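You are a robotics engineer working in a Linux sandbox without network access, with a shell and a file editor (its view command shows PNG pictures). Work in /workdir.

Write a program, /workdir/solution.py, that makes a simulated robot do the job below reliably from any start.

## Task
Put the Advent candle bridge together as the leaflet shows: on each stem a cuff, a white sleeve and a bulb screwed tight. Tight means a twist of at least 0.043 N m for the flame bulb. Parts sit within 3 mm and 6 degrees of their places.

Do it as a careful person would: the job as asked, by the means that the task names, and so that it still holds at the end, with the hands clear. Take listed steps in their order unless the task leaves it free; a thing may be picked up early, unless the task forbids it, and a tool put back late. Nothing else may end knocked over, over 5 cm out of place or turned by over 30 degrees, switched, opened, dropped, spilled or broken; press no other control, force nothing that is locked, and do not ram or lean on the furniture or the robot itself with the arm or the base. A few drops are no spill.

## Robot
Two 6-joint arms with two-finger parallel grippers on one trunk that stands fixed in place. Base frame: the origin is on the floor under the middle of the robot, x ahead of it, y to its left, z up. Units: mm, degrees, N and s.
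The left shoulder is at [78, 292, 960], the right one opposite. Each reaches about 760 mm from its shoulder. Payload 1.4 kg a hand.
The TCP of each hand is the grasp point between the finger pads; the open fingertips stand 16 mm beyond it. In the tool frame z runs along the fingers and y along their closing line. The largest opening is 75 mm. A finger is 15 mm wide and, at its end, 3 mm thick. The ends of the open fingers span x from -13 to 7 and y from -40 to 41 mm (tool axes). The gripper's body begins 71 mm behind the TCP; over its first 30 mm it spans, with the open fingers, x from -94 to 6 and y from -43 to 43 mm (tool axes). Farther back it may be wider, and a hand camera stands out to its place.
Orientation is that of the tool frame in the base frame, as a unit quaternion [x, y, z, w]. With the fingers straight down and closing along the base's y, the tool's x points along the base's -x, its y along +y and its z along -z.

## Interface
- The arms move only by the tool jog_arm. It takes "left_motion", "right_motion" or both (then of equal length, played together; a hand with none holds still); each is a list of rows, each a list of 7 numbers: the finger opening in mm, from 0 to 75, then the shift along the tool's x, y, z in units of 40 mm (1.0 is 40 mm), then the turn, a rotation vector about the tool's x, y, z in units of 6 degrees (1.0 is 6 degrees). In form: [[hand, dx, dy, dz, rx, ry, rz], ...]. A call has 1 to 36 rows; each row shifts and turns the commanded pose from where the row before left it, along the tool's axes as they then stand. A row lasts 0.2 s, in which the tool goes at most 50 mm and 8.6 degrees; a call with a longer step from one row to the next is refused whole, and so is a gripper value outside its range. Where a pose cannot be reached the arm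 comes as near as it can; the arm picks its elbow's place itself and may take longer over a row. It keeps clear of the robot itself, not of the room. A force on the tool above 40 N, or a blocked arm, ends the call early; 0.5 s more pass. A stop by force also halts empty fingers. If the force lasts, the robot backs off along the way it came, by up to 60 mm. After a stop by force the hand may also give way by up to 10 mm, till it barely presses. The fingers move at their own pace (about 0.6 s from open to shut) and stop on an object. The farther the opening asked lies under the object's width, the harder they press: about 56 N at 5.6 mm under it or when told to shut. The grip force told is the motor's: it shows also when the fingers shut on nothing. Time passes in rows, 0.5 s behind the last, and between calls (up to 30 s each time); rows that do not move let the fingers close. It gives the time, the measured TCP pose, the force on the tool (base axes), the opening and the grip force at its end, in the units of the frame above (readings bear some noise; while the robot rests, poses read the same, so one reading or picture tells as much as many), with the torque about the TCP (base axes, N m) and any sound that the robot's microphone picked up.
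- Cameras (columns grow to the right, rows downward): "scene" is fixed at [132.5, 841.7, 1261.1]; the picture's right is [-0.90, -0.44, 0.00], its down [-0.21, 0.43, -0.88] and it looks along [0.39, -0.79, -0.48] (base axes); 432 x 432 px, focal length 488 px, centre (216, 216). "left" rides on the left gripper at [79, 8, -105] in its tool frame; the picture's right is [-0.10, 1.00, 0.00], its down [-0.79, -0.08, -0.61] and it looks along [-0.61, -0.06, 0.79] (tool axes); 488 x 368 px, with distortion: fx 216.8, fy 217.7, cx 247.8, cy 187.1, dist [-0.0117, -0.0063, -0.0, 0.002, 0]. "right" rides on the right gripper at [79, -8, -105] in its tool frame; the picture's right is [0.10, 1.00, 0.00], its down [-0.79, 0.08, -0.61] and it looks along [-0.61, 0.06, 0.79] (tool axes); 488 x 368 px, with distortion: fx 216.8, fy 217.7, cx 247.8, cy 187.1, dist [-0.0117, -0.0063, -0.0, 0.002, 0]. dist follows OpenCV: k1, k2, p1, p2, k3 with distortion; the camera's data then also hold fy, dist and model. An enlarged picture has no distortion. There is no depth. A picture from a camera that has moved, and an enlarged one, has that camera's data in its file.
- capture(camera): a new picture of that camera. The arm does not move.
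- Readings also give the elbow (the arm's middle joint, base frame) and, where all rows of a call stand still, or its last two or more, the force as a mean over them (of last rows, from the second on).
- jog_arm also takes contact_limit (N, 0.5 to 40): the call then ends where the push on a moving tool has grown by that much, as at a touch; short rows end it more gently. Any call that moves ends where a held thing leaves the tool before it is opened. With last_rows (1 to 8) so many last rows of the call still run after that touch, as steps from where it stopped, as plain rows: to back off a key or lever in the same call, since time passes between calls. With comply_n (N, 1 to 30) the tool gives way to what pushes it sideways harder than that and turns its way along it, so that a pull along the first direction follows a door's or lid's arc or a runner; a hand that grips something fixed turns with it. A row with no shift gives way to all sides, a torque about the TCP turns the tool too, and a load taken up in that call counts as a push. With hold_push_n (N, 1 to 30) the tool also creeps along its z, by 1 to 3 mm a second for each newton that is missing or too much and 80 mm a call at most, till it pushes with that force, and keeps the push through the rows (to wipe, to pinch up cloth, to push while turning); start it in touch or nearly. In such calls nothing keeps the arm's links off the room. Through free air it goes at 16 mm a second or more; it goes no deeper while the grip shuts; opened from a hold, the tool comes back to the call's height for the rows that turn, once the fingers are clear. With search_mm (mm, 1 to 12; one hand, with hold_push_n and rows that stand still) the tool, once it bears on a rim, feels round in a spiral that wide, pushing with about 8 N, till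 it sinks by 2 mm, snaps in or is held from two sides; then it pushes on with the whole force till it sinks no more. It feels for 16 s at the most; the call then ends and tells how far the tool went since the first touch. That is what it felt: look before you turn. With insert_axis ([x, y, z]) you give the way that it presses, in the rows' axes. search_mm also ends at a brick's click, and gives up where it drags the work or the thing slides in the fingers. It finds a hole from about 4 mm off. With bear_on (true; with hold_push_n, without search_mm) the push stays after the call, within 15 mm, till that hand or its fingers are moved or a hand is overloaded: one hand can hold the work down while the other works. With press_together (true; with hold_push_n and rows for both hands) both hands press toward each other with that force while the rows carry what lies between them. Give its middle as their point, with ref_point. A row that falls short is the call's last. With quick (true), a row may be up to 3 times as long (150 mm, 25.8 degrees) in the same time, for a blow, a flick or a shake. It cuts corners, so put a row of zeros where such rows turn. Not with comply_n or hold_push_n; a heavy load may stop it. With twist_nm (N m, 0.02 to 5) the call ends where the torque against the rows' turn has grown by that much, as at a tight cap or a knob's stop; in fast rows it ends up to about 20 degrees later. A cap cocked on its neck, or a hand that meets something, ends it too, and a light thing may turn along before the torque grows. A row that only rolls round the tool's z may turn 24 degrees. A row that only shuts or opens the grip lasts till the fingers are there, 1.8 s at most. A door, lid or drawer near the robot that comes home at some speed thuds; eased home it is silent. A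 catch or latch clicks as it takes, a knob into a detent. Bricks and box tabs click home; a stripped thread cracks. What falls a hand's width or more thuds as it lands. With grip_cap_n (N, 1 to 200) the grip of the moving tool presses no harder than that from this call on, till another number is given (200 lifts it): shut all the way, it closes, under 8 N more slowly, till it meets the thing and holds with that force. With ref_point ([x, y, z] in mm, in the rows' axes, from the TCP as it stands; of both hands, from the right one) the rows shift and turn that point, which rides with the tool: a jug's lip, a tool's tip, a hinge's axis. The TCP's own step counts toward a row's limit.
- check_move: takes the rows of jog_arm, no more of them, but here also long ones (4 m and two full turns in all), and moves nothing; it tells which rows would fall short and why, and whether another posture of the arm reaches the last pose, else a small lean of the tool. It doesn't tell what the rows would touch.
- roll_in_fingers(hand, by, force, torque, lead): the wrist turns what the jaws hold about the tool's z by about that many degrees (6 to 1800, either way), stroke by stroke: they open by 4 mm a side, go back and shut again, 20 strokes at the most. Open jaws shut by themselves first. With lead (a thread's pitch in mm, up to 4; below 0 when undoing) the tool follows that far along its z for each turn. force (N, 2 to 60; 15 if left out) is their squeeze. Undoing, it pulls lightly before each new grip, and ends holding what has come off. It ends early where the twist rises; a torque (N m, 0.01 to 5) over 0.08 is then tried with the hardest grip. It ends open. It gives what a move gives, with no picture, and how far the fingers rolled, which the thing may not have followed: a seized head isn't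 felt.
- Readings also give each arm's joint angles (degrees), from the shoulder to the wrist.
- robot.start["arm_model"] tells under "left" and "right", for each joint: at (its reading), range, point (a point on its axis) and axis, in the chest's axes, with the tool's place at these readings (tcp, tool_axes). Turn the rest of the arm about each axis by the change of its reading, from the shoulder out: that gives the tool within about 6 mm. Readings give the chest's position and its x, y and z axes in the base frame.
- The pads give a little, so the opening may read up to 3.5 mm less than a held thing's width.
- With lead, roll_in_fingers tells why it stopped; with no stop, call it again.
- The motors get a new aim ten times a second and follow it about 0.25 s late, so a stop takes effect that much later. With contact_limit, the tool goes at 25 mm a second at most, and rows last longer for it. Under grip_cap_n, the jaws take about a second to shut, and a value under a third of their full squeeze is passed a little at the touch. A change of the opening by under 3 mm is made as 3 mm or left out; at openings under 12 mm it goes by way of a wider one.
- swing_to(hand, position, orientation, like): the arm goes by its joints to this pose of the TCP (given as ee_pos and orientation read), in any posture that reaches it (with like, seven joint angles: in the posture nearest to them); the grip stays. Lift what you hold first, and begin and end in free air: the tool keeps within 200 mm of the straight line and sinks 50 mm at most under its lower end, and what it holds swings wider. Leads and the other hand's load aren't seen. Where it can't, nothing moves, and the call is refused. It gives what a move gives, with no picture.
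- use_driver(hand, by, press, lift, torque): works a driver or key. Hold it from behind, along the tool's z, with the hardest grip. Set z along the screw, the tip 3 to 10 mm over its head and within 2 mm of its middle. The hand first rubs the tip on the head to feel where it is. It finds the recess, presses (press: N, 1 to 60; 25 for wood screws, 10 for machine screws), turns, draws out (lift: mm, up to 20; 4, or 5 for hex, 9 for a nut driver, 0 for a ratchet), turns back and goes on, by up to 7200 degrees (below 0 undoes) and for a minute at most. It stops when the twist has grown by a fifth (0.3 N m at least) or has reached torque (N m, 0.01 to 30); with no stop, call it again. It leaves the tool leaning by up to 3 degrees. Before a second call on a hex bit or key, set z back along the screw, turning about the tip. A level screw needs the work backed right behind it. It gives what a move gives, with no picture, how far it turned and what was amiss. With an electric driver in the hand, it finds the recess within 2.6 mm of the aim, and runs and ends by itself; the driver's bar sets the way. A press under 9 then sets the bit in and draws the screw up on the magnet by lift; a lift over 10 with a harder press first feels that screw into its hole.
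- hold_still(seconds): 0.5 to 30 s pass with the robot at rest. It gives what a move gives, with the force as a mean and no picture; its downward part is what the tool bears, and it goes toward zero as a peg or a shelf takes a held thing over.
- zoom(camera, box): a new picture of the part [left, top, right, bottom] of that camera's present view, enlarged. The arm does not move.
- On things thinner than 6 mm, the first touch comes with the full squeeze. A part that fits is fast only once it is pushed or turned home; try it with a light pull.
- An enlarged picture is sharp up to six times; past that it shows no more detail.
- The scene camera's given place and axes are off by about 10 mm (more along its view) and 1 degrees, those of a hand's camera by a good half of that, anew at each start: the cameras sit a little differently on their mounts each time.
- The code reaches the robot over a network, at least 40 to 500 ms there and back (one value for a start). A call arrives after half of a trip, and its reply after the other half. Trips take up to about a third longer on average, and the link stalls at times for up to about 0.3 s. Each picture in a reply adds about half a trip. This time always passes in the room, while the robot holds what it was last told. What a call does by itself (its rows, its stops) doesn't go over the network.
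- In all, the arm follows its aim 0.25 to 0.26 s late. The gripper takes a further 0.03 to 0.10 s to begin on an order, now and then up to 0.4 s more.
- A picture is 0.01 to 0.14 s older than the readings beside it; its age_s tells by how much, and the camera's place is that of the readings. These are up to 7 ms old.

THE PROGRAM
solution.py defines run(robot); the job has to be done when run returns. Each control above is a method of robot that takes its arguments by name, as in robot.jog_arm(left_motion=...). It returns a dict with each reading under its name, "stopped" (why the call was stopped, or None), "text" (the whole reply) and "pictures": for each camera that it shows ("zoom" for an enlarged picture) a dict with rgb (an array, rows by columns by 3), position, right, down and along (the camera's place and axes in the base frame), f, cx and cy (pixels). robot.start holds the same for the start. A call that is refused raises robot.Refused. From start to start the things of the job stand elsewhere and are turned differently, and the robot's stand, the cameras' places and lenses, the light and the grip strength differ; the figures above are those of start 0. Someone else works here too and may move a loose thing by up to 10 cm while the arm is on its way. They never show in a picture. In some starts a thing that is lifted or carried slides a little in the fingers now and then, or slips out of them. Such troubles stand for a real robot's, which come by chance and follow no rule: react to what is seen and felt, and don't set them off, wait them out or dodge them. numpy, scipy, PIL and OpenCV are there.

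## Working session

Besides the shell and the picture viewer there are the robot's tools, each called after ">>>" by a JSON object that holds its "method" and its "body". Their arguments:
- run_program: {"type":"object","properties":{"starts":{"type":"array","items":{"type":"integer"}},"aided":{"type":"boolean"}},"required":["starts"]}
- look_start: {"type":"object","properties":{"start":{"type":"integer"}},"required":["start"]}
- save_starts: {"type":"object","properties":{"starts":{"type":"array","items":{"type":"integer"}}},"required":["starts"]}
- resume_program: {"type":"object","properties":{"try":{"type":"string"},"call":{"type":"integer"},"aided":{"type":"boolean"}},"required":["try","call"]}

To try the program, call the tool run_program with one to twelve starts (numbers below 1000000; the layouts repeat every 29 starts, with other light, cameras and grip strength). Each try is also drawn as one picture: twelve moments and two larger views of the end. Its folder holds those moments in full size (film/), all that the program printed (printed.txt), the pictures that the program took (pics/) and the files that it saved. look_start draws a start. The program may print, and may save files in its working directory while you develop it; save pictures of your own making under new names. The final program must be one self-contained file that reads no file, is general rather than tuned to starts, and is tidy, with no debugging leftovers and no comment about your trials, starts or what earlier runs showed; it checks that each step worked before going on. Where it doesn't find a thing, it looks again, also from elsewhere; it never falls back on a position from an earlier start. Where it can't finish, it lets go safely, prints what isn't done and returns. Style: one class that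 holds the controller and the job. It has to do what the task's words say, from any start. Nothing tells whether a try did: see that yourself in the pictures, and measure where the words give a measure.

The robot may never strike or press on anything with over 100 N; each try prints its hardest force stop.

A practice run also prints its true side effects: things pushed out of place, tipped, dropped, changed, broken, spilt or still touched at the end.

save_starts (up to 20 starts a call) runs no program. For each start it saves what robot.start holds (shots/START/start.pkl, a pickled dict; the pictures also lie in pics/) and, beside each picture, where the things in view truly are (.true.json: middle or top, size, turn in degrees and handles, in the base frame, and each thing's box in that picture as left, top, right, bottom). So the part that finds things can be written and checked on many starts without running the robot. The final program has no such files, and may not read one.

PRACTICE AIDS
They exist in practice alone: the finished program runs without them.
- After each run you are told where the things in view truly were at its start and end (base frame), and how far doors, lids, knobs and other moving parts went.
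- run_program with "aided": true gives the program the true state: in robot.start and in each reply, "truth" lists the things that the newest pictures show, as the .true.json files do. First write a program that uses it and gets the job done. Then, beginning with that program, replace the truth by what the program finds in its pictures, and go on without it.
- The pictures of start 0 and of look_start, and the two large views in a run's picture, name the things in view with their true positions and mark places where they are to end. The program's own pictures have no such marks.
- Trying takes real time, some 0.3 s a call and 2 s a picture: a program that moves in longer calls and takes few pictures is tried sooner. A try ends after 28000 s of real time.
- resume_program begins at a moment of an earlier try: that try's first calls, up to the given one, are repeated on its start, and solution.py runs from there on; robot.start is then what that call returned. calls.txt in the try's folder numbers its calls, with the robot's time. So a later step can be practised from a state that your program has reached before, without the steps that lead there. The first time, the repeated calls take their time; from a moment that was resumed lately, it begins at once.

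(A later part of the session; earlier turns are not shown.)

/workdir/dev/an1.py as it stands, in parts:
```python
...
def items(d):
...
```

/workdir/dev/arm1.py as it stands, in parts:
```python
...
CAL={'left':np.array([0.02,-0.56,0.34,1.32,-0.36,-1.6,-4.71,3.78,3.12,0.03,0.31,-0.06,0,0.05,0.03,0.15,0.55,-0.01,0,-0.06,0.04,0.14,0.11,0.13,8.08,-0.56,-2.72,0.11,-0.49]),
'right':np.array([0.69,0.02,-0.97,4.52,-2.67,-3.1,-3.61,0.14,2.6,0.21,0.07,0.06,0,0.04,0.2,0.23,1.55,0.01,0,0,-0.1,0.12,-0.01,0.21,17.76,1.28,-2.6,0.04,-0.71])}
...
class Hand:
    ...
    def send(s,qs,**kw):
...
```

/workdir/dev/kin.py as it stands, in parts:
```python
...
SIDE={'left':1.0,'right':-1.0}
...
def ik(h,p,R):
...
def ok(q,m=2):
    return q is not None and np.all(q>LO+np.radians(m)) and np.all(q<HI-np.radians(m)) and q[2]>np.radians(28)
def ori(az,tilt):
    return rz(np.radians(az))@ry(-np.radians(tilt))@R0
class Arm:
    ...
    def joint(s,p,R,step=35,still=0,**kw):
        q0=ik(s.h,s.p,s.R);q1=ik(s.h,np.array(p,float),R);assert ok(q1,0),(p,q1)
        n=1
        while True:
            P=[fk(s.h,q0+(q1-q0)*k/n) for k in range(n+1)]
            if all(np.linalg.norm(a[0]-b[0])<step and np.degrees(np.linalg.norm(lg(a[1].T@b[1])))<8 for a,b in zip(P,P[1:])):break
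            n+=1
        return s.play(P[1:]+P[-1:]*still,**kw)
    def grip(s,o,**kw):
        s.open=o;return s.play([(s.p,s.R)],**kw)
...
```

View /workdir/tmp/a.png

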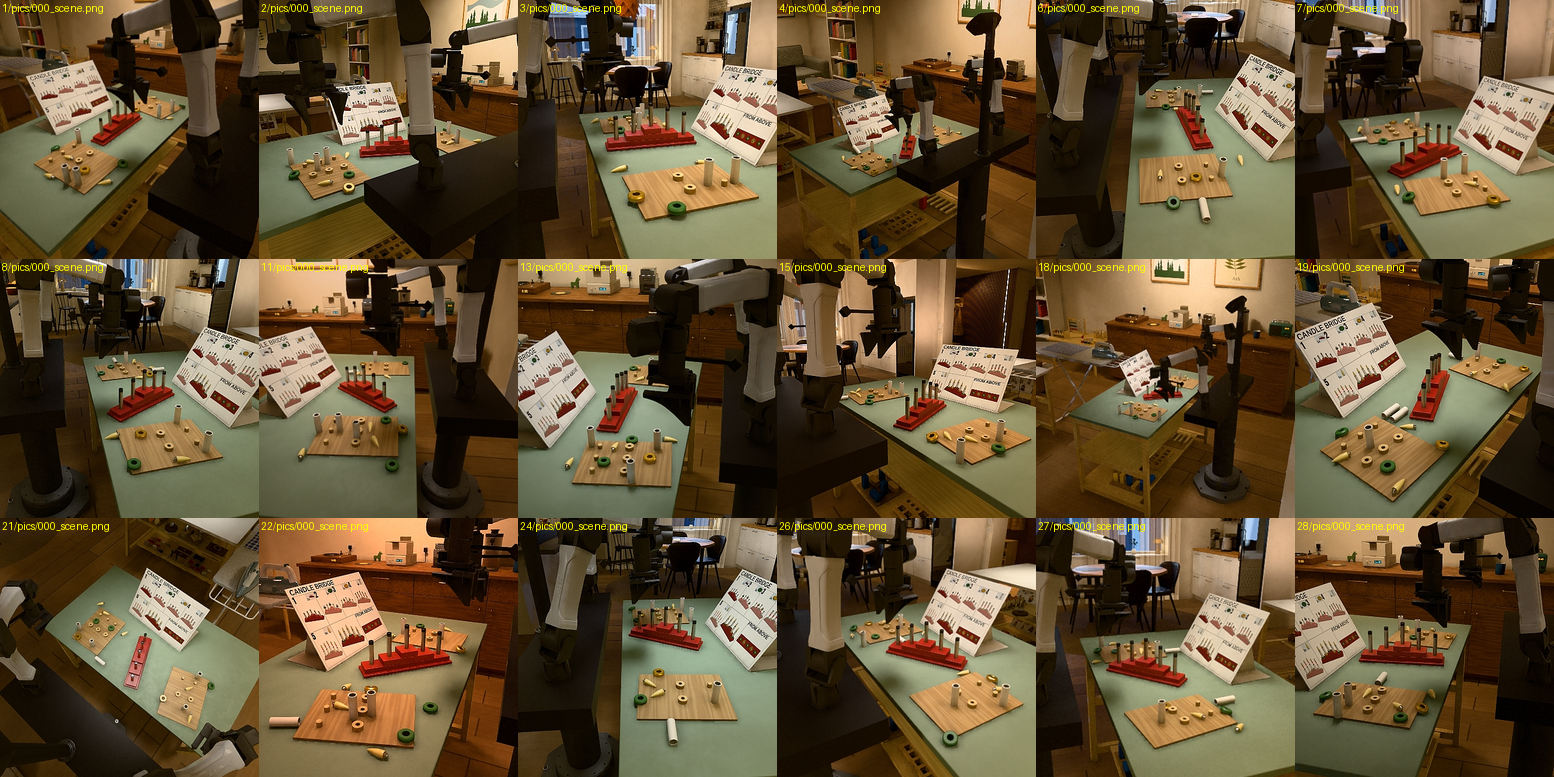

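```bash
cd /workdir && cat > dev/ex11.py <<'EOF'
import time
VIEWS=[(330,130,1010,-15,0),(400,240,1000,-85,-15),(370,40,990,-110,0),(380,130,1000,55,10),(490,270,990,-10,28),(420,340,990,85,-15),(330,430,1010,15,-8)]
def run(robot):
    t0=time.time();data=[];A={h:Hand(robot,h) for h in SIDE}
    for h in CAL: CAL[h]*=0
    def keep(r,tag,a): data.append(dict(tag=tag,h=a.h,pic=list(r['pictures'].values())[0],q=a.q,opening=a.last[a.h+'_opening'],truth=r['truth']))
    def park(a): s=SIDE[a.h];a.joint([230,520*s,1030],ori(50*s,0))
    park(A['right'])
    for h,a in A.items():
        s=SIDE[h]
        for i,(x,y,z,az,t) in enumerate(VIEWS):
            a.joint([x,y*s,z],ori(az*s,t));a.send([a.cmd])
            if i==0:
                keep(robot.zoom(camera=h,box=[160,110,330,238]),'fingers',a);a.grip(0)
                keep(robot.zoom(camera=h,box=[160,110,330,238]),'fingers',a)
            keep(robot.capture(camera=h),'view',a)
        park(a)
    pickle.dump(data,open('data.pkl','wb'));print(t0%10000,time.time()%10000)
EOF
cat dev/kin.py dev/arm1.py dev/ex11.py > solution.py; python3 - <<'EOF'
exec(open('/workdir/solution.py').read())
for x,y,z,az,t in VIEWS+[(230,520,1030,50,0)]: q=ik('left',np.array([x,y,z]),ori(az,t));print(ok(q),None if q is None else np.degrees(q))
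EOF
```

```text
False [-30.13  20.58  73.33  86.09  -0.    15.13]
False [-22.68  25.76  72.34  89.    13.25 -61.49]
False [-45.61  36.23  54.39  89.38  -0.   -64.39]
True [-25.72  20.62  74.4   83.34   9.87  80.58]
True [-3.39 18.92 81.84 51.39 -3.1  -5.84]
False [ 18.82  28.19  70.99  86.99 -13.7   65.44]
False [23.77 23.82 70.74 93.35  1.22 -8.68]
False [51.99 12.07 79.76 88.17 -0.   -1.99]
```

```bash
cd /workdir; ls; ls dev runs
```

```text
dev
mont.py
pics
runs
shots
solution.py
start0
tmp
dev:
an1.py
an2.py
an3.py
an5.py
arm1.py
cal0.py
ex10.py
ex11.py
ex2.py
ex3.py
ex4.py
ex5.py
ex6.py
ex7.py
ex8.py
ex9.py
exc.py
kin.py
lay.py
vis0.py

runs:
002_start1
004_start0
005_start0
005_start29
006_start0
007_start0
008_start0
008_start5
009_start0
009_start5
010_start0
011_start0
012_start0
013_start0
014_start0
015_start0
016_start0
017_start0
018_start0
```

```bash
cd /workdir; cat dev/kin.py dev/arm1.py dev/ex11.py
```

```text
import numpy as np
from scipy.spatial.transform import Rotation as Rot
SIDE={'left':1.0,'right':-1.0}
R0=np.diag([-1.,1.,-1.])
LO=np.radians([-148,-88,2,-88,-88,-118.]);HI=np.radians([148,118,175,88,88,118.])
def rx(a):
    c,s=np.cos(a),np.sin(a);return np.array([[1,0,0],[0,c,-s],[0,s,c]])
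def ry(a):
    c,s=np.cos(a),np.sin(a);return np.array([[c,0,s],[0,1,0],[-s,0,c]])
def rz(a):
    c,s=np.cos(a),np.sin(a);return np.array([[c,-s,0],[s,c,0],[0,0,1]])
def rv(v): return Rot.from_rotvec(v).as_matrix()
def lg(R): return Rot.from_matrix(R).as_rotvec()
def q_from_reading(h,j):
    s=SIDE[h];return np.radians([-s*j[0],j[1],j[3],j[4],s*(j[5]-90),s*j[6]])
def fk(h,q,chain=False):
    o=np.array([60,300*SIDE[h],960.]);R=rz(q[0]);P=[o];A=[np.array([0,0,1.])]
    p=o+R@[20,0,0];P.append(p);A.append(R[:,1]);R=R@ry(q[1])
    p=p+R@[0,0,264];P.append(p);A.append(R[:,1]);R=R@ry(q[2]-np.pi/2)
    p=p+R@[245,0,60];P.append(p);A.append(R[:,1]);R=R@ry(q[3]-np.pi/2)
    p=p+R@[0,0,-74];P.append(p);A.append(R[:,0]);R=R@rx(q[4]);P.append(p);A.append(R[:,2]);R=R@rz(q[5])@R0
    p=p+R@[44,0,166.3]
    return (p,R,np.array(P),np.array(A)) if chain else (p,R)
def ik(h,p,R):
    d=p+R@[-44,0,-166.3]-[60,300*SIDE[h],960.]
    yaw=np.arctan2(d[1],d[0]);M=rz(-yaw)@R@R0
    b=-np.arcsin(np.clip(M[1,2],-1,1));a=np.arctan2(M[0,2],M[2,2]);c=np.arctan2(M[1,0],M[1,1])
    r=np.hypot(d[0],d[1])+74*np.sin(a)-20;z=d[2]+74*np.cos(a)
    L1,L2=264,np.hypot(245,60);ce=(r*r+z*z-L1*L1-L2*L2)/(2*L1*L2)
    if abs(ce)>1: return None
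    e=np.arccos(ce);q2=np.arctan2(r,z)-np.arctan2(L2*np.sin(e),L1+L2*ce);q4=e+np.arctan2(60,245)
    return np.array([yaw,q2,q4,a-q2-q4+np.pi,b,c])
def ok(q,m=2):
    return q is not None and np.all(q>LO+np.radians(m)) and np.all(q<HI-np.radians(m)) and q[2]>np.radians(28)
def ori(az,tilt):
    return rz(np.radians(az))@ry(-np.radians(tilt))@R0
class Arm:
    def __init__(s,robot,h,log=None):
        s.r=robot;s.h=h;s.last=robot.start;s.sync();s.open=75 if s.last[h+'_opening']>70 else s.last[h+'_opening']
    def meas(s):
        return np.array(s.last[s.h+'_ee_pos']),Rot.from_quat(s.last[s.h+'_orientation']).as_matrix()
    def sync(s): s.p,s.R=s.meas()
    def play(s,poses,**kw):
        rows=[]
        for p,R in poses:
            rows.append([s.open,*(s.R.T@(p-s.p)/40),*(np.degrees(lg(s.R.T@R))/6)]);s.p,s.R=p,R
        rows=[[float(x) for x in r] for r in rows]
        for i in range(0,len(rows),36):
            s.last=s.r.jog_arm(**{s.h+'_motion':rows[i:i+36]},**kw)
            if s.last['stopped']:
                print('STOP',s.last['stopped']);s.sync();break
        return s.last
    def line(s,p,R=None,step=30,still=0,**kw):
        R=s.R if R is None else R;p=np.array(p,float);w=lg(s.R.T@R)
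        n=int(max(1,np.ceil(np.linalg.norm(p-s.p)/step),np.ceil(np.degrees(np.linalg.norm(w))/7)))
        return s.play([(s.p+(p-s.p)*k/n,s.R@rv(w*k/n)) for k in range(1,n+1)]+[(p,R)]*still,**kw)
    def joint(s,p,R,step=35,still=0,**kw):
        q0=ik(s.h,s.p,s.R);q1=ik(s.h,np.array(p,float),R);assert ok(q1,0),(p,q1)
        n=1
        while True:
            P=[fk(s.h,q0+(q1-q0)*k/n) for k in range(n+1)]
            if all(np.linalg.norm(a[0]-b[0])<step and np.degrees(np.linalg.norm(lg(a[1].T@b[1])))<8 for a,b in zip(P,P[1:])):break
            n+=1
        return s.play(P[1:]+P[-1:]*still,**kw)
    def grip(s,o,**kw):
        s.open=o;return s.play([(s.p,s.R)],**kw)
def campose(pic):
    R=np.c_[pic['right'],pic['down'],pic['along']];u,s,v=np.linalg.svd(R);return np.array(pic['position']),u@v
def cam_now(a):
    p,R=a.meas();s=SIDE[a.h]
    Rc=np.c_[[-0.1*s,1,0],[-0.79,-0.08*s,-0.61],[-0.61,-0.06*s,0.79]]
    return p+R@[79,8*s,-105],R@Rc
def zoom_at(robot,a,X,half):
    p,R=cam_now(a);c=R.T@(np.array(X,float)-p);u=216.8*c[0]/c[2]+247.8;v=217.7*c[1]/c[2]+187.1
    u=np.clip(u,half,488-half);v=np.clip(v,half*.754,368-half*.754)
    return robot.zoom(camera=a.h,box=[int(u-half),int(v-half*.754),int(u+half),int(v+half*.754)])
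def zoom_scene(robot,X,half):
    pic=dict(position=[132.5,841.7,1261.1],right=[-.9,-.44,0],down=[-.21,.43,-.88],along=[.39,-.79,-.48],f=488);p,R=campose(pic);c=R.T@(np.array(X,float)-p);u=pic['f']*c[0]/c[2]+216;v=pic['f']*c[1]/c[2]+216
    u=np.clip(u,half,432-half);v=np.clip(v,half,432-half)
    return robot.zoom(camera='scene',box=[int(u-half),int(v-half),int(u+half),int(v+half)])
def thing(r,name):
    return [(t['centre'],t['yaw'],t['tilt']) for t in r['truth'] if name in t['name']]
import pickle
np.set_printoptions(precision=2,suppress=True,linewidth=200)
def gravity(h,q):
    p,R,P,A=fk(h,q,True);g=np.array([0,0,-9.81e-3])
    ms=[(1,(P[1]+P[2])/2,1.47),(2,(P[2]+P[3])/2,1.0),(3,P[4],.47),(4,p+R@[-44,0,-135],.4),(5,p+R@[-35,0,-85],.6)]
    return np.array([sum(np.cross(c-P[j],m*g)@A[j] for k,c,m in ms if k>=j) for j in range(6)])
CAL={'left':np.array([0.02,-0.56,0.34,1.32,-0.36,-1.6,-4.71,3.78,3.12,0.03,0.31,-0.06,0,0.05,0.03,0.15,0.55,-0.01,0,-0.06,0.04,0.14,0.11,0.13,8.08,-0.56,-2.72,0.11,-0.49]),
'right':np.array([0.69,0.02,-0.97,4.52,-2.67,-3.1,-3.61,0.14,2.6,0.21,0.07,0.06,0,0.04,0.2,0.23,1.55,0.01,0,0,-0.1,0.12,-0.01,0.21,17.76,1.28,-2.6,0.04,-0.71])}
def model(h,q):
    x=CAL[h];g=gravity(h,q);p,R=fk(h,q+np.radians(x[:6]+x[12:18]*g+x[18:24]*np.tanh(g/.05)))
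    o=np.array([60,300*SIDE[h],960]);Q=rv(np.radians(np.r_[x[27:29],0]));return o+Q@(p-o)+x[24:27],Q@R
def qread(h,r):
    q=q_from_reading(h,r[h+'_joint angles']);p=np.array(r[h+'_ee_pos']);R=Rot.from_quat(r[h+'_orientation']).as_matrix()
    a,B,P,A=fk(h,q,True);J=np.vstack([np.cross(A,a-P).T/.05,A.T/np.radians(.035),np.eye(6)/np.radians(.03)])
    e=np.r_[(p-a)/.05,lg(R@B.T)/np.radians(.035),np.zeros(6)];return q+np.linalg.lstsq(J,e,rcond=None)[0]
BAND=np.radians([.28,.5,.5,.5,.45,.42]);SAG=np.radians([0,.16,.04,-.04,0,0])
class Hand:
    def __init__(s,robot,h):
        s.r=robot;s.h=h;s.load=0;s.last=robot.start;s.open=75 if s.last[h+'_opening']>70 else 0;s.anchor()
    def anchor(s):
        s.cmd=s.q;p,R=fk(s.h,s.cmd);s.last=s.r.swing_to(hand=s.h,position=p.tolist(),orientation=Rot.from_matrix(R).as_quat().tolist());s.goal=s.pose
    @property
    def q(s): return qread(s.h,s.last)
    @property
    def pose(s): return model(s.h,s.q)
    def solve(s,p,R):
        a,B=np.array(p,float),R
        for _ in range(4):
            q=ik(s.h,a,B)
            if q is None: return None
            u,V=model(s.h,q);a=a+p-u;B=R@V.T@B
        return q
    def send(s,qs,**kw):
        rows=[];p0,R0_=fk(s.h,s.cmd)
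        for q in qs:
            p,R=fk(s.h,q);n=int(max(1,np.ceil(np.linalg.norm(p-p0)/45),np.ceil(np.degrees(np.linalg.norm(lg(R0_.T@R)))/8)))
            for k in range(1,n+1):
                p,R=fk(s.h,s.cmd+(q-s.cmd)*k/n);rows.append([float(s.open),*map(float,R0_.T@(p-p0)/40),*map(float,np.degrees(lg(R0_.T@R))/6)]);p0,R0_=p,R
            s.cmd=q
        for i in range(0,len(rows),36):
            s.last=s.r.jog_arm(**{s.h+'_motion':rows[i:i+36]},**kw)
            if s.last['stopped']:
                print('STOP',s.last['stopped'][:150]);s.cmd=s.q
                if not kw: raise RuntimeError('stop')
                break
        return s.last
    def ff(s,q):
        p,R,P,A=fk(s.h,q,True);return s.load*np.cross(A,p-P)[:,2]/1000/[80,80,80,10,10,10]
    def bear(s,load):
        c=s.cmd-s.ff(s.q);a=s.load;Q=[]
        for s.load in np.linspace(a,load,5)[1:]: Q.append(c+s.ff(s.q))
        return s.send(Q)
    def meas(s): return fk(s.h,s.q)
    def follow(s,qs,**kw):
        prev=s.q;lag=s.cmd-prev-s.ff(prev);out=[]
        for q in qs:
            d=q-prev;lag=np.where(abs(d)>np.radians(.04),np.sign(d)*BAND-SAG,lag);out.append(q+lag+s.ff(q));prev=q
        return s.send(out,**kw)
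    def line(s,p,R=None,step=15,**kw):
        p0,R0_=s.pose;R=s.goal[1] if R is None else R;p=np.array(p,float);w=lg(R0_.T@R);s.goal=(p,R)
        n=int(max(1,np.ceil(np.linalg.norm(p-p0)/step),np.ceil(np.degrees(np.linalg.norm(w))/5)))
        qs=[s.solve(p0+(p-p0)*k/n,R0_@rv(w*k/n)) for k in range(1,n+1)];assert all(ok(q,0) for q in qs),(p,qs[-1])
        return s.follow(qs,**kw)
    def joint(s,p,R,**kw):
        q=s.solve(p,R);assert ok(q,0),(p,q);q0=s.q;s.goal=(np.array(p,float),R);n=int(np.degrees(abs(q-q0).max())/4)+1
        return s.follow([q0+(q-q0)*k/n for k in range(1,n+1)],**kw)
    def settle(s,tol=.6,n=6):
        for i in range(n):
            e=s.goal[0]-s.pose[0]
            if np.linalg.norm(e)<tol: break
            d=s.solve(*s.goal)-s.q;w=s.cmd-s.q;m=abs(d)>np.radians(.08);f=np.sign(d)*BAND-SAG+s.ff(s.q)
            s.send([np.where(m,s.q+d+np.where(d*(w-f)>0,w,f),s.cmd)])
        return i,s.goal[0]-s.pose[0]
    def grip(s,o,**kw):
        s.open=o;return s.send([s.cmd],**kw)
    def say(s,tag,name=None):
        r=s.last;p,R=s.pose;t=''
        if name:
            c=[x for x in r['truth'] if name in x['name']];x=min(c,key=lambda x:np.linalg.norm(np.array(x['centre'])-p));t=(x['centre'],x['yaw'],x['tilt'])
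        print(tag,'p',p,'lag',np.degrees(s.cmd-s.q),'F',r[s.h+'_force'],'T',r[s.h+'_ft_torque'],'o',r[s.h+'_opening'],r[s.h+'_finger_force'],t,[l for l in r['text'].split('\n') if 'sound' in l or 'hear' in l])
import time
VIEWS=[(330,130,1010,-15,0),(400,240,1000,-85,-15),(370,40,990,-110,0),(380,130,1000,55,10),(490,270,990,-10,28),(420,340,990,85,-15),(330,430,1010,15,-8)]
def run(robot):
    t0=time.time();data=[];A={h:Hand(robot,h) for h in SIDE}
    for h in CAL: CAL[h]*=0
    def keep(r,tag,a): data.append(dict(tag=tag,h=a.h,pic=list(r['pictures'].values())[0],q=a.q,opening=a.last[a.h+'_opening'],truth=r['truth']))
    def park(a): s=SIDE[a.h];a.joint([230,520*s,1030],ori(50*s,0))
    park(A['right'])
    for h,a in A.items():
        s=SIDE[h]
        for i,(x,y,z,az,t) in enumerate(VIEWS):
            a.joint([x,y*s,z],ori(az*s,t));a.send([a.cmd])
            if i==0:
                keep(robot.zoom(camera=h,box=[160,110,330,238]),'fingers',a);a.grip(0)
                keep(robot.zoom(camera=h,box=[160,110,330,238]),'fingers',a)
            keep(robot.capture(camera=h),'view',a)
        park(a)
    pickle.dump(data,open('data.pkl','wb'));print(t0%10000,time.time()%10000)
```

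```bash
cd /workdir; cat dev/vis0.py dev/an2.py dev/lay.py
```

```text
import numpy as np, cv2
from scipy.ndimage import gaussian_filter1d
from kin import *
def unit(v): return v/np.linalg.norm(v,axis=-1,keepdims=True)
def project(pic,C):
    x=C[:,0]/C[:,2];y=C[:,1]/C[:,2]
    if 'dist' in pic:
        k1,k2,p1,p2,k3=pic['dist'];r2=np.minimum(x*x+y*y,3);g=1+k1*r2+k2*r2*r2
        x,y=x*g+2*p1*x*y+p2*(r2+2*x*x),y*g+p1*(r2+2*y*y)+2*p2*x*y
    return np.c_[pic['f']*x+pic['cx']-.5,pic.get('fy',pic['f'])*y+pic['cy']-.5]
def block(size,at,rnd=0.): return dict(half=np.array(size,float)/2,at=np.array(at,float),rnd=rnd)
def lathe(prof,at=(0,0,0),holes=()): return dict(prof=np.array(prof,float),at=np.array(at,float),holes=holes)
def contour(s,eye,step=3.,counts=None):
    """points, tangents, outward normals, silhouette flag, keep flag (fixed count so shapes can be varied)"""
    e=eye-s['at'];X=[];T=[];N=[];S=[];K=[]
    if 'half' in s:
        h=s['half'];r=s['rnd']
        for k in range(3):
            i,j=(k+1)%3,(k+2)%3;n=max(2,int(round(2*s.get('h0',h)[k]/step)));t=((np.arange(n)+.5)/n*2-1)*(h[k]-r-.5)
            for a in(-1,1):
                for b in(-1,1):
                    fi,fj=a*e[i]>h[i],b*e[j]>h[j]
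                    c=np.zeros(3);c[i]=a*(h[i]-r);c[j]=b*(h[j]-r);m=np.zeros(3);m[i]=a;m[j]=b
                    if fi!=fj:
                        v=c-e;w=np.zeros(3);w[i]=-v[j];w[j]=v[i];m=w*np.sign(w@m)
                    m=unit(m);P=np.tile(c+r*m,(n,1));P[:,k]=t
                    X.append(P);T.append(np.tile(np.eye(3)[k],(n,1)));N.append(np.tile(m,(n,1)));S.append(np.full(n,fi!=fj));K.append(np.full(n,fi or fj))
    else:
        pr=s['prof'];p0=s.get('p0',pr);full=np.vstack([[0,pr[0,1]],pr,[0,pr[-1,1]]]);d=np.diff(full,axis=0);fn=unit(np.c_[d[:,1],-d[:,0]])
        for i,(r,z) in enumerate(pr):
            n=max(12,int(2*np.pi*p0[i,0]/step));t=(np.arange(n)+.5)*2*np.pi/n;u=np.c_[np.cos(t),np.sin(t),0*t];P=u*r+[0,0,z]
            na,nb=[u*fn[k,0]+[0,0,fn[k,1]] for k in(i,i+1)];fa,fb=((e-P)*na).sum(1)>0,((e-P)*nb).sum(1)>0
            X.append(P);T.append(np.c_[-u[:,1],u[:,0],0*t]);N.append(unit(na+nb));S.append(fa!=fb);K.append((fa!=fb)|(fa&(fn[i]@fn[i+1]<.8)))
        rho,phi=np.hypot(e[0],e[1]),np.arctan2(e[1],e[0])
        for i in range(len(pr)-1):
            nr,nz=fn[i+1];c=(pr[i]@fn[i+1]-nz*e[2])/(nr*rho+1e-9);n=max(1,int(np.linalg.norm(p0[i+1]-p0[i])/step));w=((np.arange(n)+.5)/n)[:,None];q=pr[i]*(1-w)+pr[i+1]*w
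            for sg in(-1,1):
                t=phi+sg*np.arccos(np.clip(c,-1,1));u=np.array([np.cos(t),np.sin(t),0])
                X.append(q[:,:1]*u+q[:,1:]*[0,0,1]);T.append(np.tile(unit(u*d[i+1,0]+[0,0,d[i+1,1]]),(n,1)));N.append(np.tile(u*nr+[0,0,nz],(n,1)));S.append(np.ones(n,bool));K.append(np.full(n,abs(c)<1))
        for r,z,sg in s['holes']:
            n=20;t=(np.arange(n)+.5)*2*np.pi/n;u=np.c_[np.cos(t),np.sin(t),0*t]
            X.append(u*r+[0,0,z]);T.append(np.c_[-u[:,1],u[:,0],0*t]);N.append(-u);S.append(np.zeros(n,bool));K.append(np.full(n,sg*(e[2]-z)>0))
    return np.vstack(X)+s['at'],np.vstack(T),np.vstack(N),np.concatenate(S),np.concatenate(K)
def planes(s):
    if 'pl' not in s:
        if 'half' in s: n=np.vstack([np.eye(3),-np.eye(3)]);d=np.tile(s['half'],2)
        else:
            pr=s['prof'];g=np.diff(pr,axis=0);fn=unit(np.c_[g[:,1],-g[:,0]]);t=np.arange(16)*np.pi/8
            n=np.vstack([np.c_[a*np.cos(t),a*np.sin(t),b+0*t] for a,b in fn]+[[[0,0,-1],[0,0,1]]]);d=np.r_[np.repeat((fn*pr[:-1]).sum(1),16),-pr[0,1],pr[-1,1]]
        s['pl']=(n,d+n@s['at'])
    return s['pl']
def hidden(s,eye,X,grow=0.):
    n,d=planes(s);a=n@eye-d-grow;b=(X-eye)@n.T
    with np.errstate(divide='ignore',invalid='ignore'): t=-a/b
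    lo=np.where(b<0,t,0).max(1);hi=np.where(b>=0,t,1).min(1)
    return np.maximum(lo,0)<np.minimum(hi,1)
def outline(bodies,pc,Rc,pic,step=3.,mask=None):
    """bodies: list of (solids,p,R) in the world; returns list per body of index arrays of visible samples"""
    out=[]
    for bi,(sol,p,R) in enumerate(bodies):
        eye=R.T@(pc-p);parts=[contour(s,eye,step) for s in sol];own=np.concatenate([np.full(len(c[0]),i) for i,c in enumerate(parts)])
        X,T,N,S,K=[np.concatenate([c[k] for c in parts]) for k in range(5)]
        X=X@R.T+p;T=T@R.T;N=N@R.T;C=(X-pc)@Rc;K=K&(C[:,2]>10)&(np.hypot(C[:,0],C[:,1])<1.7*C[:,2]);C[~K]=[0,0,1];uv=project(pic,C);h,w=pic['rgb'].shape[:2]
        K&=(uv[:,0]>3)&(uv[:,0]<w-4)&(uv[:,1]>3)&(uv[:,1]<h-4)
        if mask is not None:
            i=np.flatnonzero(K);K[i]=~mask[uv[i,1].astype(int),uv[i,0].astype(int)]
        for bj,(s2,p2,R2) in enumerate(bodies):
            for si,s in enumerate(s2):
                i=np.flatnonzero(K&((own!=si)|(bi!=bj)))
                if len(i): K[i]=~hidden(s,R2.T@(pc-p2),(X[i]+.15*N[i]-p2)@R2,-.05)
        i=np.flatnonzero(K);uv=uv[i];t=unit(project(pic,(X[i]+.1*T[i]-pc)@Rc)-uv);n=np.c_[-t[:,1],t[:,0]];n*=np.where(((project(pic,(X[i]+.1*N[i]-pc)@Rc)-uv)*n).sum(1)<0,-1,1)[:,None]
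        out.append(dict(i=i,X=X[i],uv=uv,n=n,sil=S[i],own=own[i]))
    return out
def prep(pic):
    if 'img' not in pic: pic['img']=pic['rgb'].astype(np.float32)
    return pic['img']
def profiles(img,uv,n,reach):
    s=np.arange(-reach-2,reach+2.01,.5);t=np.c_[-n[:,1],n[:,0]];acc=0
    for o in(-1,0,1):
        P=(uv[:,None]+s[None,:,None]*n[:,None]+o*t[:,None]).astype(np.float32)
        acc=acc+cv2.remap(img,P[...,0],P[...,1],cv2.INTER_LINEAR,borderMode=cv2.BORDER_REPLICATE)
    return s,acc/3
def edges(img,uv,n,reach,k=3):
    s,P=profiles(img,uv,n,reach);G=np.linalg.norm(gaussian_filter1d(P,1.6,axis=1,order=1,mode='nearest'),axis=2)*2
    a,b,c=G[:,3:-5],G[:,4:-4],G[:,5:-3];pk=np.where((b>a)&(b>=c),b,0);j=np.argsort(-pk,axis=1)[:,:k];r=np.arange(len(uv))[:,None]
    a,b,c,m=a[r,j],b[r,j],c[r,j],pk[r,j]
    return s[4:-4][j]+np.clip(.25*(a-c)/np.minimum(a-2*b+c,-1e-6),-.5,.5),m
def draw(pic,outs,scale=2,name=None):
    a=cv2.resize((255*(pic['rgb']/255.)**.8).astype(np.uint8),None,fx=scale,fy=scale,interpolation=cv2.INTER_CUBIC)
    for o in outs:
        for u,s in zip(o['uv'],o['sil']):
            cv2.circle(a,tuple(np.round((u+.5)*scale-.5).astype(int).tolist()),0 if scale<2 else 1,(0,255,255) if s else(255,0,255),-1)
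    if name: cv2.imwrite(name,a[...,::-1])
    return a
def base_shape(W=30,h0=15,h1=35,h2=55,h3=75,L1=150,L2=90,L3=30,L0=162,W0=40,top=155,rs=7.2,rk=7.3,hk=11,rnd=1.5,sp=62,rh=5.2):
    S=[block((2*L0,2*W0,h0),(0,0,h0/2),rnd),block((2*L1,2*W,h1-h0),(0,0,(h0+h1)/2),rnd),block((2*L2,2*W,h2-h1),(0,0,(h1+h2)/2),rnd),block((2*L3,2*W,h3-h2),(0,0,(h2+h3)/2),rnd)]
    for s,h in zip(S,[(162,40,7),(150,30,10),(90,30,10),(30,30,10)]): s['h0']=np.array(h)
    for k in range(-2,3):
        z=(h3,h2,h1)[abs(k)];t=top-(h3-z)
        S.append(lathe([(rs,z),(rs,t-hk)],(sp*k,0,0)));S[-1]['p0']=np.array([(7,0),(7,69.)])
        S.append(lathe([(rk,t-hk),(rk,t)],(sp*k,0,0),[(rh,t,1)]));S[-1]['p0']=np.array([(7,0),(7,11.)])
    return S
def finger_mask(pic,grow=3):
    g=cv2.GaussianBlur(pic['rgb'].max(2),(0,0),1)<45
    g=cv2.morphologyEx(g.astype(np.uint8),cv2.MORPH_OPEN,np.ones((5,5),np.uint8))
    n,l=cv2.connectedComponents(g);ids=np.unique(l[-3,150:330]);m=np.isin(l,ids[ids>0])
    return cv2.dilate(m.astype(np.uint8),np.ones((2*grow+1,)*2,np.uint8))>0
def fit_cam(pic,bodies,pc,Rc,mask=None,sched=(10,6,4,2.5,2,2),step=3.,prior=(15,5)):
    img=prep(pic);p0,R0_=pc.copy(),Rc.copy()
    for reach in sched:
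        o=outline(bodies,pc,Rc,pic,step,mask);X,uv,n,sil=[np.concatenate([b[k] for b in o]) for k in('X','uv','n','sil')]
        if len(X)<20: return pc,Rc,o,0,0,None
        d,m=edges(img,uv,n,reach);J=[]
        for k in range(6):
            x=np.zeros(6);x[k]=.01;J.append(((project(pic,(X-pc-x[:3])@(rv(np.radians(x[3:]))@Rc))-uv)*n).sum(1)/.01)
        J=np.array(J).T;x=np.zeros(6);x0=np.r_[pc-p0,np.degrees(lg(Rc@R0_.T))];Pm=np.diag(np.repeat(1/np.array(prior,float)**2,3))
        for sg in np.array([.6,.45,.3,.25])*reach:
            r=d-(J@x)[:,None];w=m/(m+12)*np.exp(-.5*(r/sg)**2);w=w/(w.sum(1,keepdims=True)+.15)*np.where(sil,1,.5)[:,None]
            W=w.sum(1)/sg**2;H=J.T@(J*W[:,None])*.2;x=np.linalg.solve(H+Pm,J.T@((w*d).sum(1)/sg**2)*.2-Pm@x0)
        pc=pc+x[:3];Rc=rv(np.radians(x[3:]))@Rc
    return pc,Rc,outline(bodies,pc,Rc,pic,step,mask),float(np.mean(((abs(r)<.8)&(m>5)).any(1)[sil])),int(sil.sum()),H
def coarse(pic,bodies,pc,Rc,mask=None,span=30):
    img=cv2.GaussianBlur(prep(pic),(0,0),1.5);gx=cv2.Sobel(img,cv2.CV_32F,1,0)/8;gy=cv2.Sobel(img,cv2.CV_32F,0,1)/8
    o=outline(bodies,pc,Rc,pic,4,mask);X,uv,n,sil=[np.concatenate([b[k] for b in o]) for k in('X','uv','n','sil')]
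    X,n=X[sil],n[sil];k=np.random.default_rng(0).permutation(len(X))[:250];X,n=X[k],n[k];h,w=img.shape[:2];best=(-1,None)
    a=np.degrees(span/217);g=np.arange(-a,a,.5*217/pic['f'])
    if len(X)<20: return Rc
    for c in(-4,-2,0,2,4):
        Rs=Rot.from_rotvec(np.radians([(u,v,c) for u in g for v in g])).as_matrix();C=np.einsum('nj,kji->kni',(X-pc)@Rc,Rs)
        U=np.round(project(pic,C.reshape(-1,3))).astype(int);u,v=U[:,0].clip(0,w-1).reshape(len(Rs),-1),U[:,1].clip(0,h-1).reshape(len(Rs),-1)
        G=np.linalg.norm(gx[v,u]*n[None,:,:1]+gy[v,u]*n[None,:,1:],axis=2);T=np.linalg.norm(gy[v,u]*n[None,:,:1]-gx[v,u]*n[None,:,1:],axis=2)
        sc=(np.maximum(G-T,0)/(G+6)).mean(1);j=sc.argmax()
        if sc[j]>best[0]: best=(sc[j],Rc@Rs[j])
    return best[1]
import sys;sys.path.insert(0,'/workdir/dev')
from vis0 import *
import pickle
from scipy.optimize import least_squares
np.set_printoptions(precision=2,suppress=True,linewidth=200)
par={'W': 29.47, 'h0': 12.5, 'h1': 30.1, 'h2': 50.1, 'h3': 70.1, 'L1': 154.58, 'L2': 92.63, 'L3': 30.56, 'rs': 7.83, 'rk': 7.74, 'hk': 11.35, 'rnd': 0.47, 'L0': 161.4, 'W0': 39.45, 'rh': 5.27}
def board(ys):
    S=[block((279.4,209.4,8),(0,0,4),.4)]
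    for y in ys: S+=[lathe([(14,8),(14,22)],(-5,y,0),[(5.7,22,1)]),lathe([(7.5,8),(7.5,24)],(90,y,0))]
    return S
cuff=[lathe([(17,-7),(20,-4),(20,4),(17,7)],holes=[(8.5,7,1)])];sleeve=[lathe([(11,-35),(11,35)],holes=[(8.7,35,1)])]
def scene(D,x):
    B=[(base_shape(**par),np.array([470,3,740.]),rz(np.radians(171+x[6])))]
    B+=[(board([-62,0,62]),np.array([x[0],x[1],740]),rz(np.radians(x[2]))),(board([-37,37]),np.array([x[3],x[4],740]),rz(np.radians(x[5])))]
    return B+[(cuff if 'cuff' in t['name'] else sleeve,np.array(t['centre']),np.eye(3)) for t in D[0]['truth'] if t['tilt']==0 and 'base' not in t['name']]
if __name__=='__main__':
    run=sys.argv[1];D=pickle.load(open(run+'/data.pkl','rb'));x=np.array([470,360,0,508,-265,-1,0.])
    cams=[None]*len(D)
    for it in range(3):
        B=scene(D,x);out=[];rows=[]
        for j,d in enumerate(D):
            pic=d['pic'];mask=finger_mask(pic)
            if it==0: pc,Rc=campose(pic);Rc=coarse(pic,B,pc,Rc,mask,24)
            else: pc,Rc=cams[j]
            pc,Rc,o,q,n,H=fit_cam(pic,B,pc,Rc,mask,(8,6,4,3,2) if it==0 else (3,2),4.,prior=(15,5) if it==0 else (100,50));cams[j]=(pc,Rc);out.append((pc,Rc,q,n,H))
            if q>.6:
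                r=[]
                for bi in range(len(B)):
                    b=o[bi]
                    if len(b['X'])==0: continue
                    dd,m=edges(prep(pic),b['uv'],b['n'],3,1);k=(m[:,0]>6)&(b['X'][:,2]>743)&b['sil'];X=b['X'][k];r.append((bi,X,(b['uv']+b['n']*dd)[k],b['n'][k]))
                rows.append((j,r))
        A=np.eye(7)*1e-3;g=np.zeros(7)
        for j,r in rows:
            def f(y):
                pc,Rc=cams[j];p=pc+y[7:10];R=rv(np.radians(y[10:]))@Rc;e=[]
                for bi,X,u,n in r:
                    if bi<3:
                        t=[[0,0,y[6]],y[:3],y[3:6]][bi];X=(X-B[bi][1])@rz(np.radians(t[2])).T+B[bi][1]+[t[0],t[1],0]
                    e.append(((project(D[j]['pic'],(X-p)@R)-u)*n).sum(1))
                return np.concatenate(e)
            e=f(np.zeros(13));J=np.array([(f(np.eye(13)[k]*.01)-e)/.01 for k in range(13)]).T;w=1/(1+(e/.7)**2);H=J.T@(J*w[:,None]);b=J.T@(w*e);K=H[:7,7:]@np.linalg.inv(H[7:,7:]);A+=H[:7,:7]-K@H[7:,:7];g+=b[:7]-K@b[7:]
        x-=np.linalg.solve(A,g);print(x,np.round([o[2] for o in out],2))
    pickle.dump(out,open(run+'/cams.pkl','wb'))
import json,glob,pickle,numpy as np
def layout(s):
    T={}
    for f in glob.glob(f'/workdir/shots/{s}/pics/*.true.json'):
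        d=json.load(open(f))
        for t in (d if isinstance(d,list) else d.get('things',d.get('truth'))):
            T[(t['name'],tuple(t['centre']))]=t
    return list(T.values())
if __name__=='__main__':
    for s in range(29):
        L=layout(s)
        b=[t for t in L if 'base' in t['name']]
        print(s,len(L),'base',[(t['centre'][:2],t['yaw']) for t in b])
        for k in('cuff','sleeve','bulb'):
            print('   ',k,' '.join('(%d,%d,%d|%d,%d)'%(*t['centre'],t['yaw'],t['tilt']) for t in sorted(L,key=lambda t:-t['centre'][1]) if k in t['name']))
```

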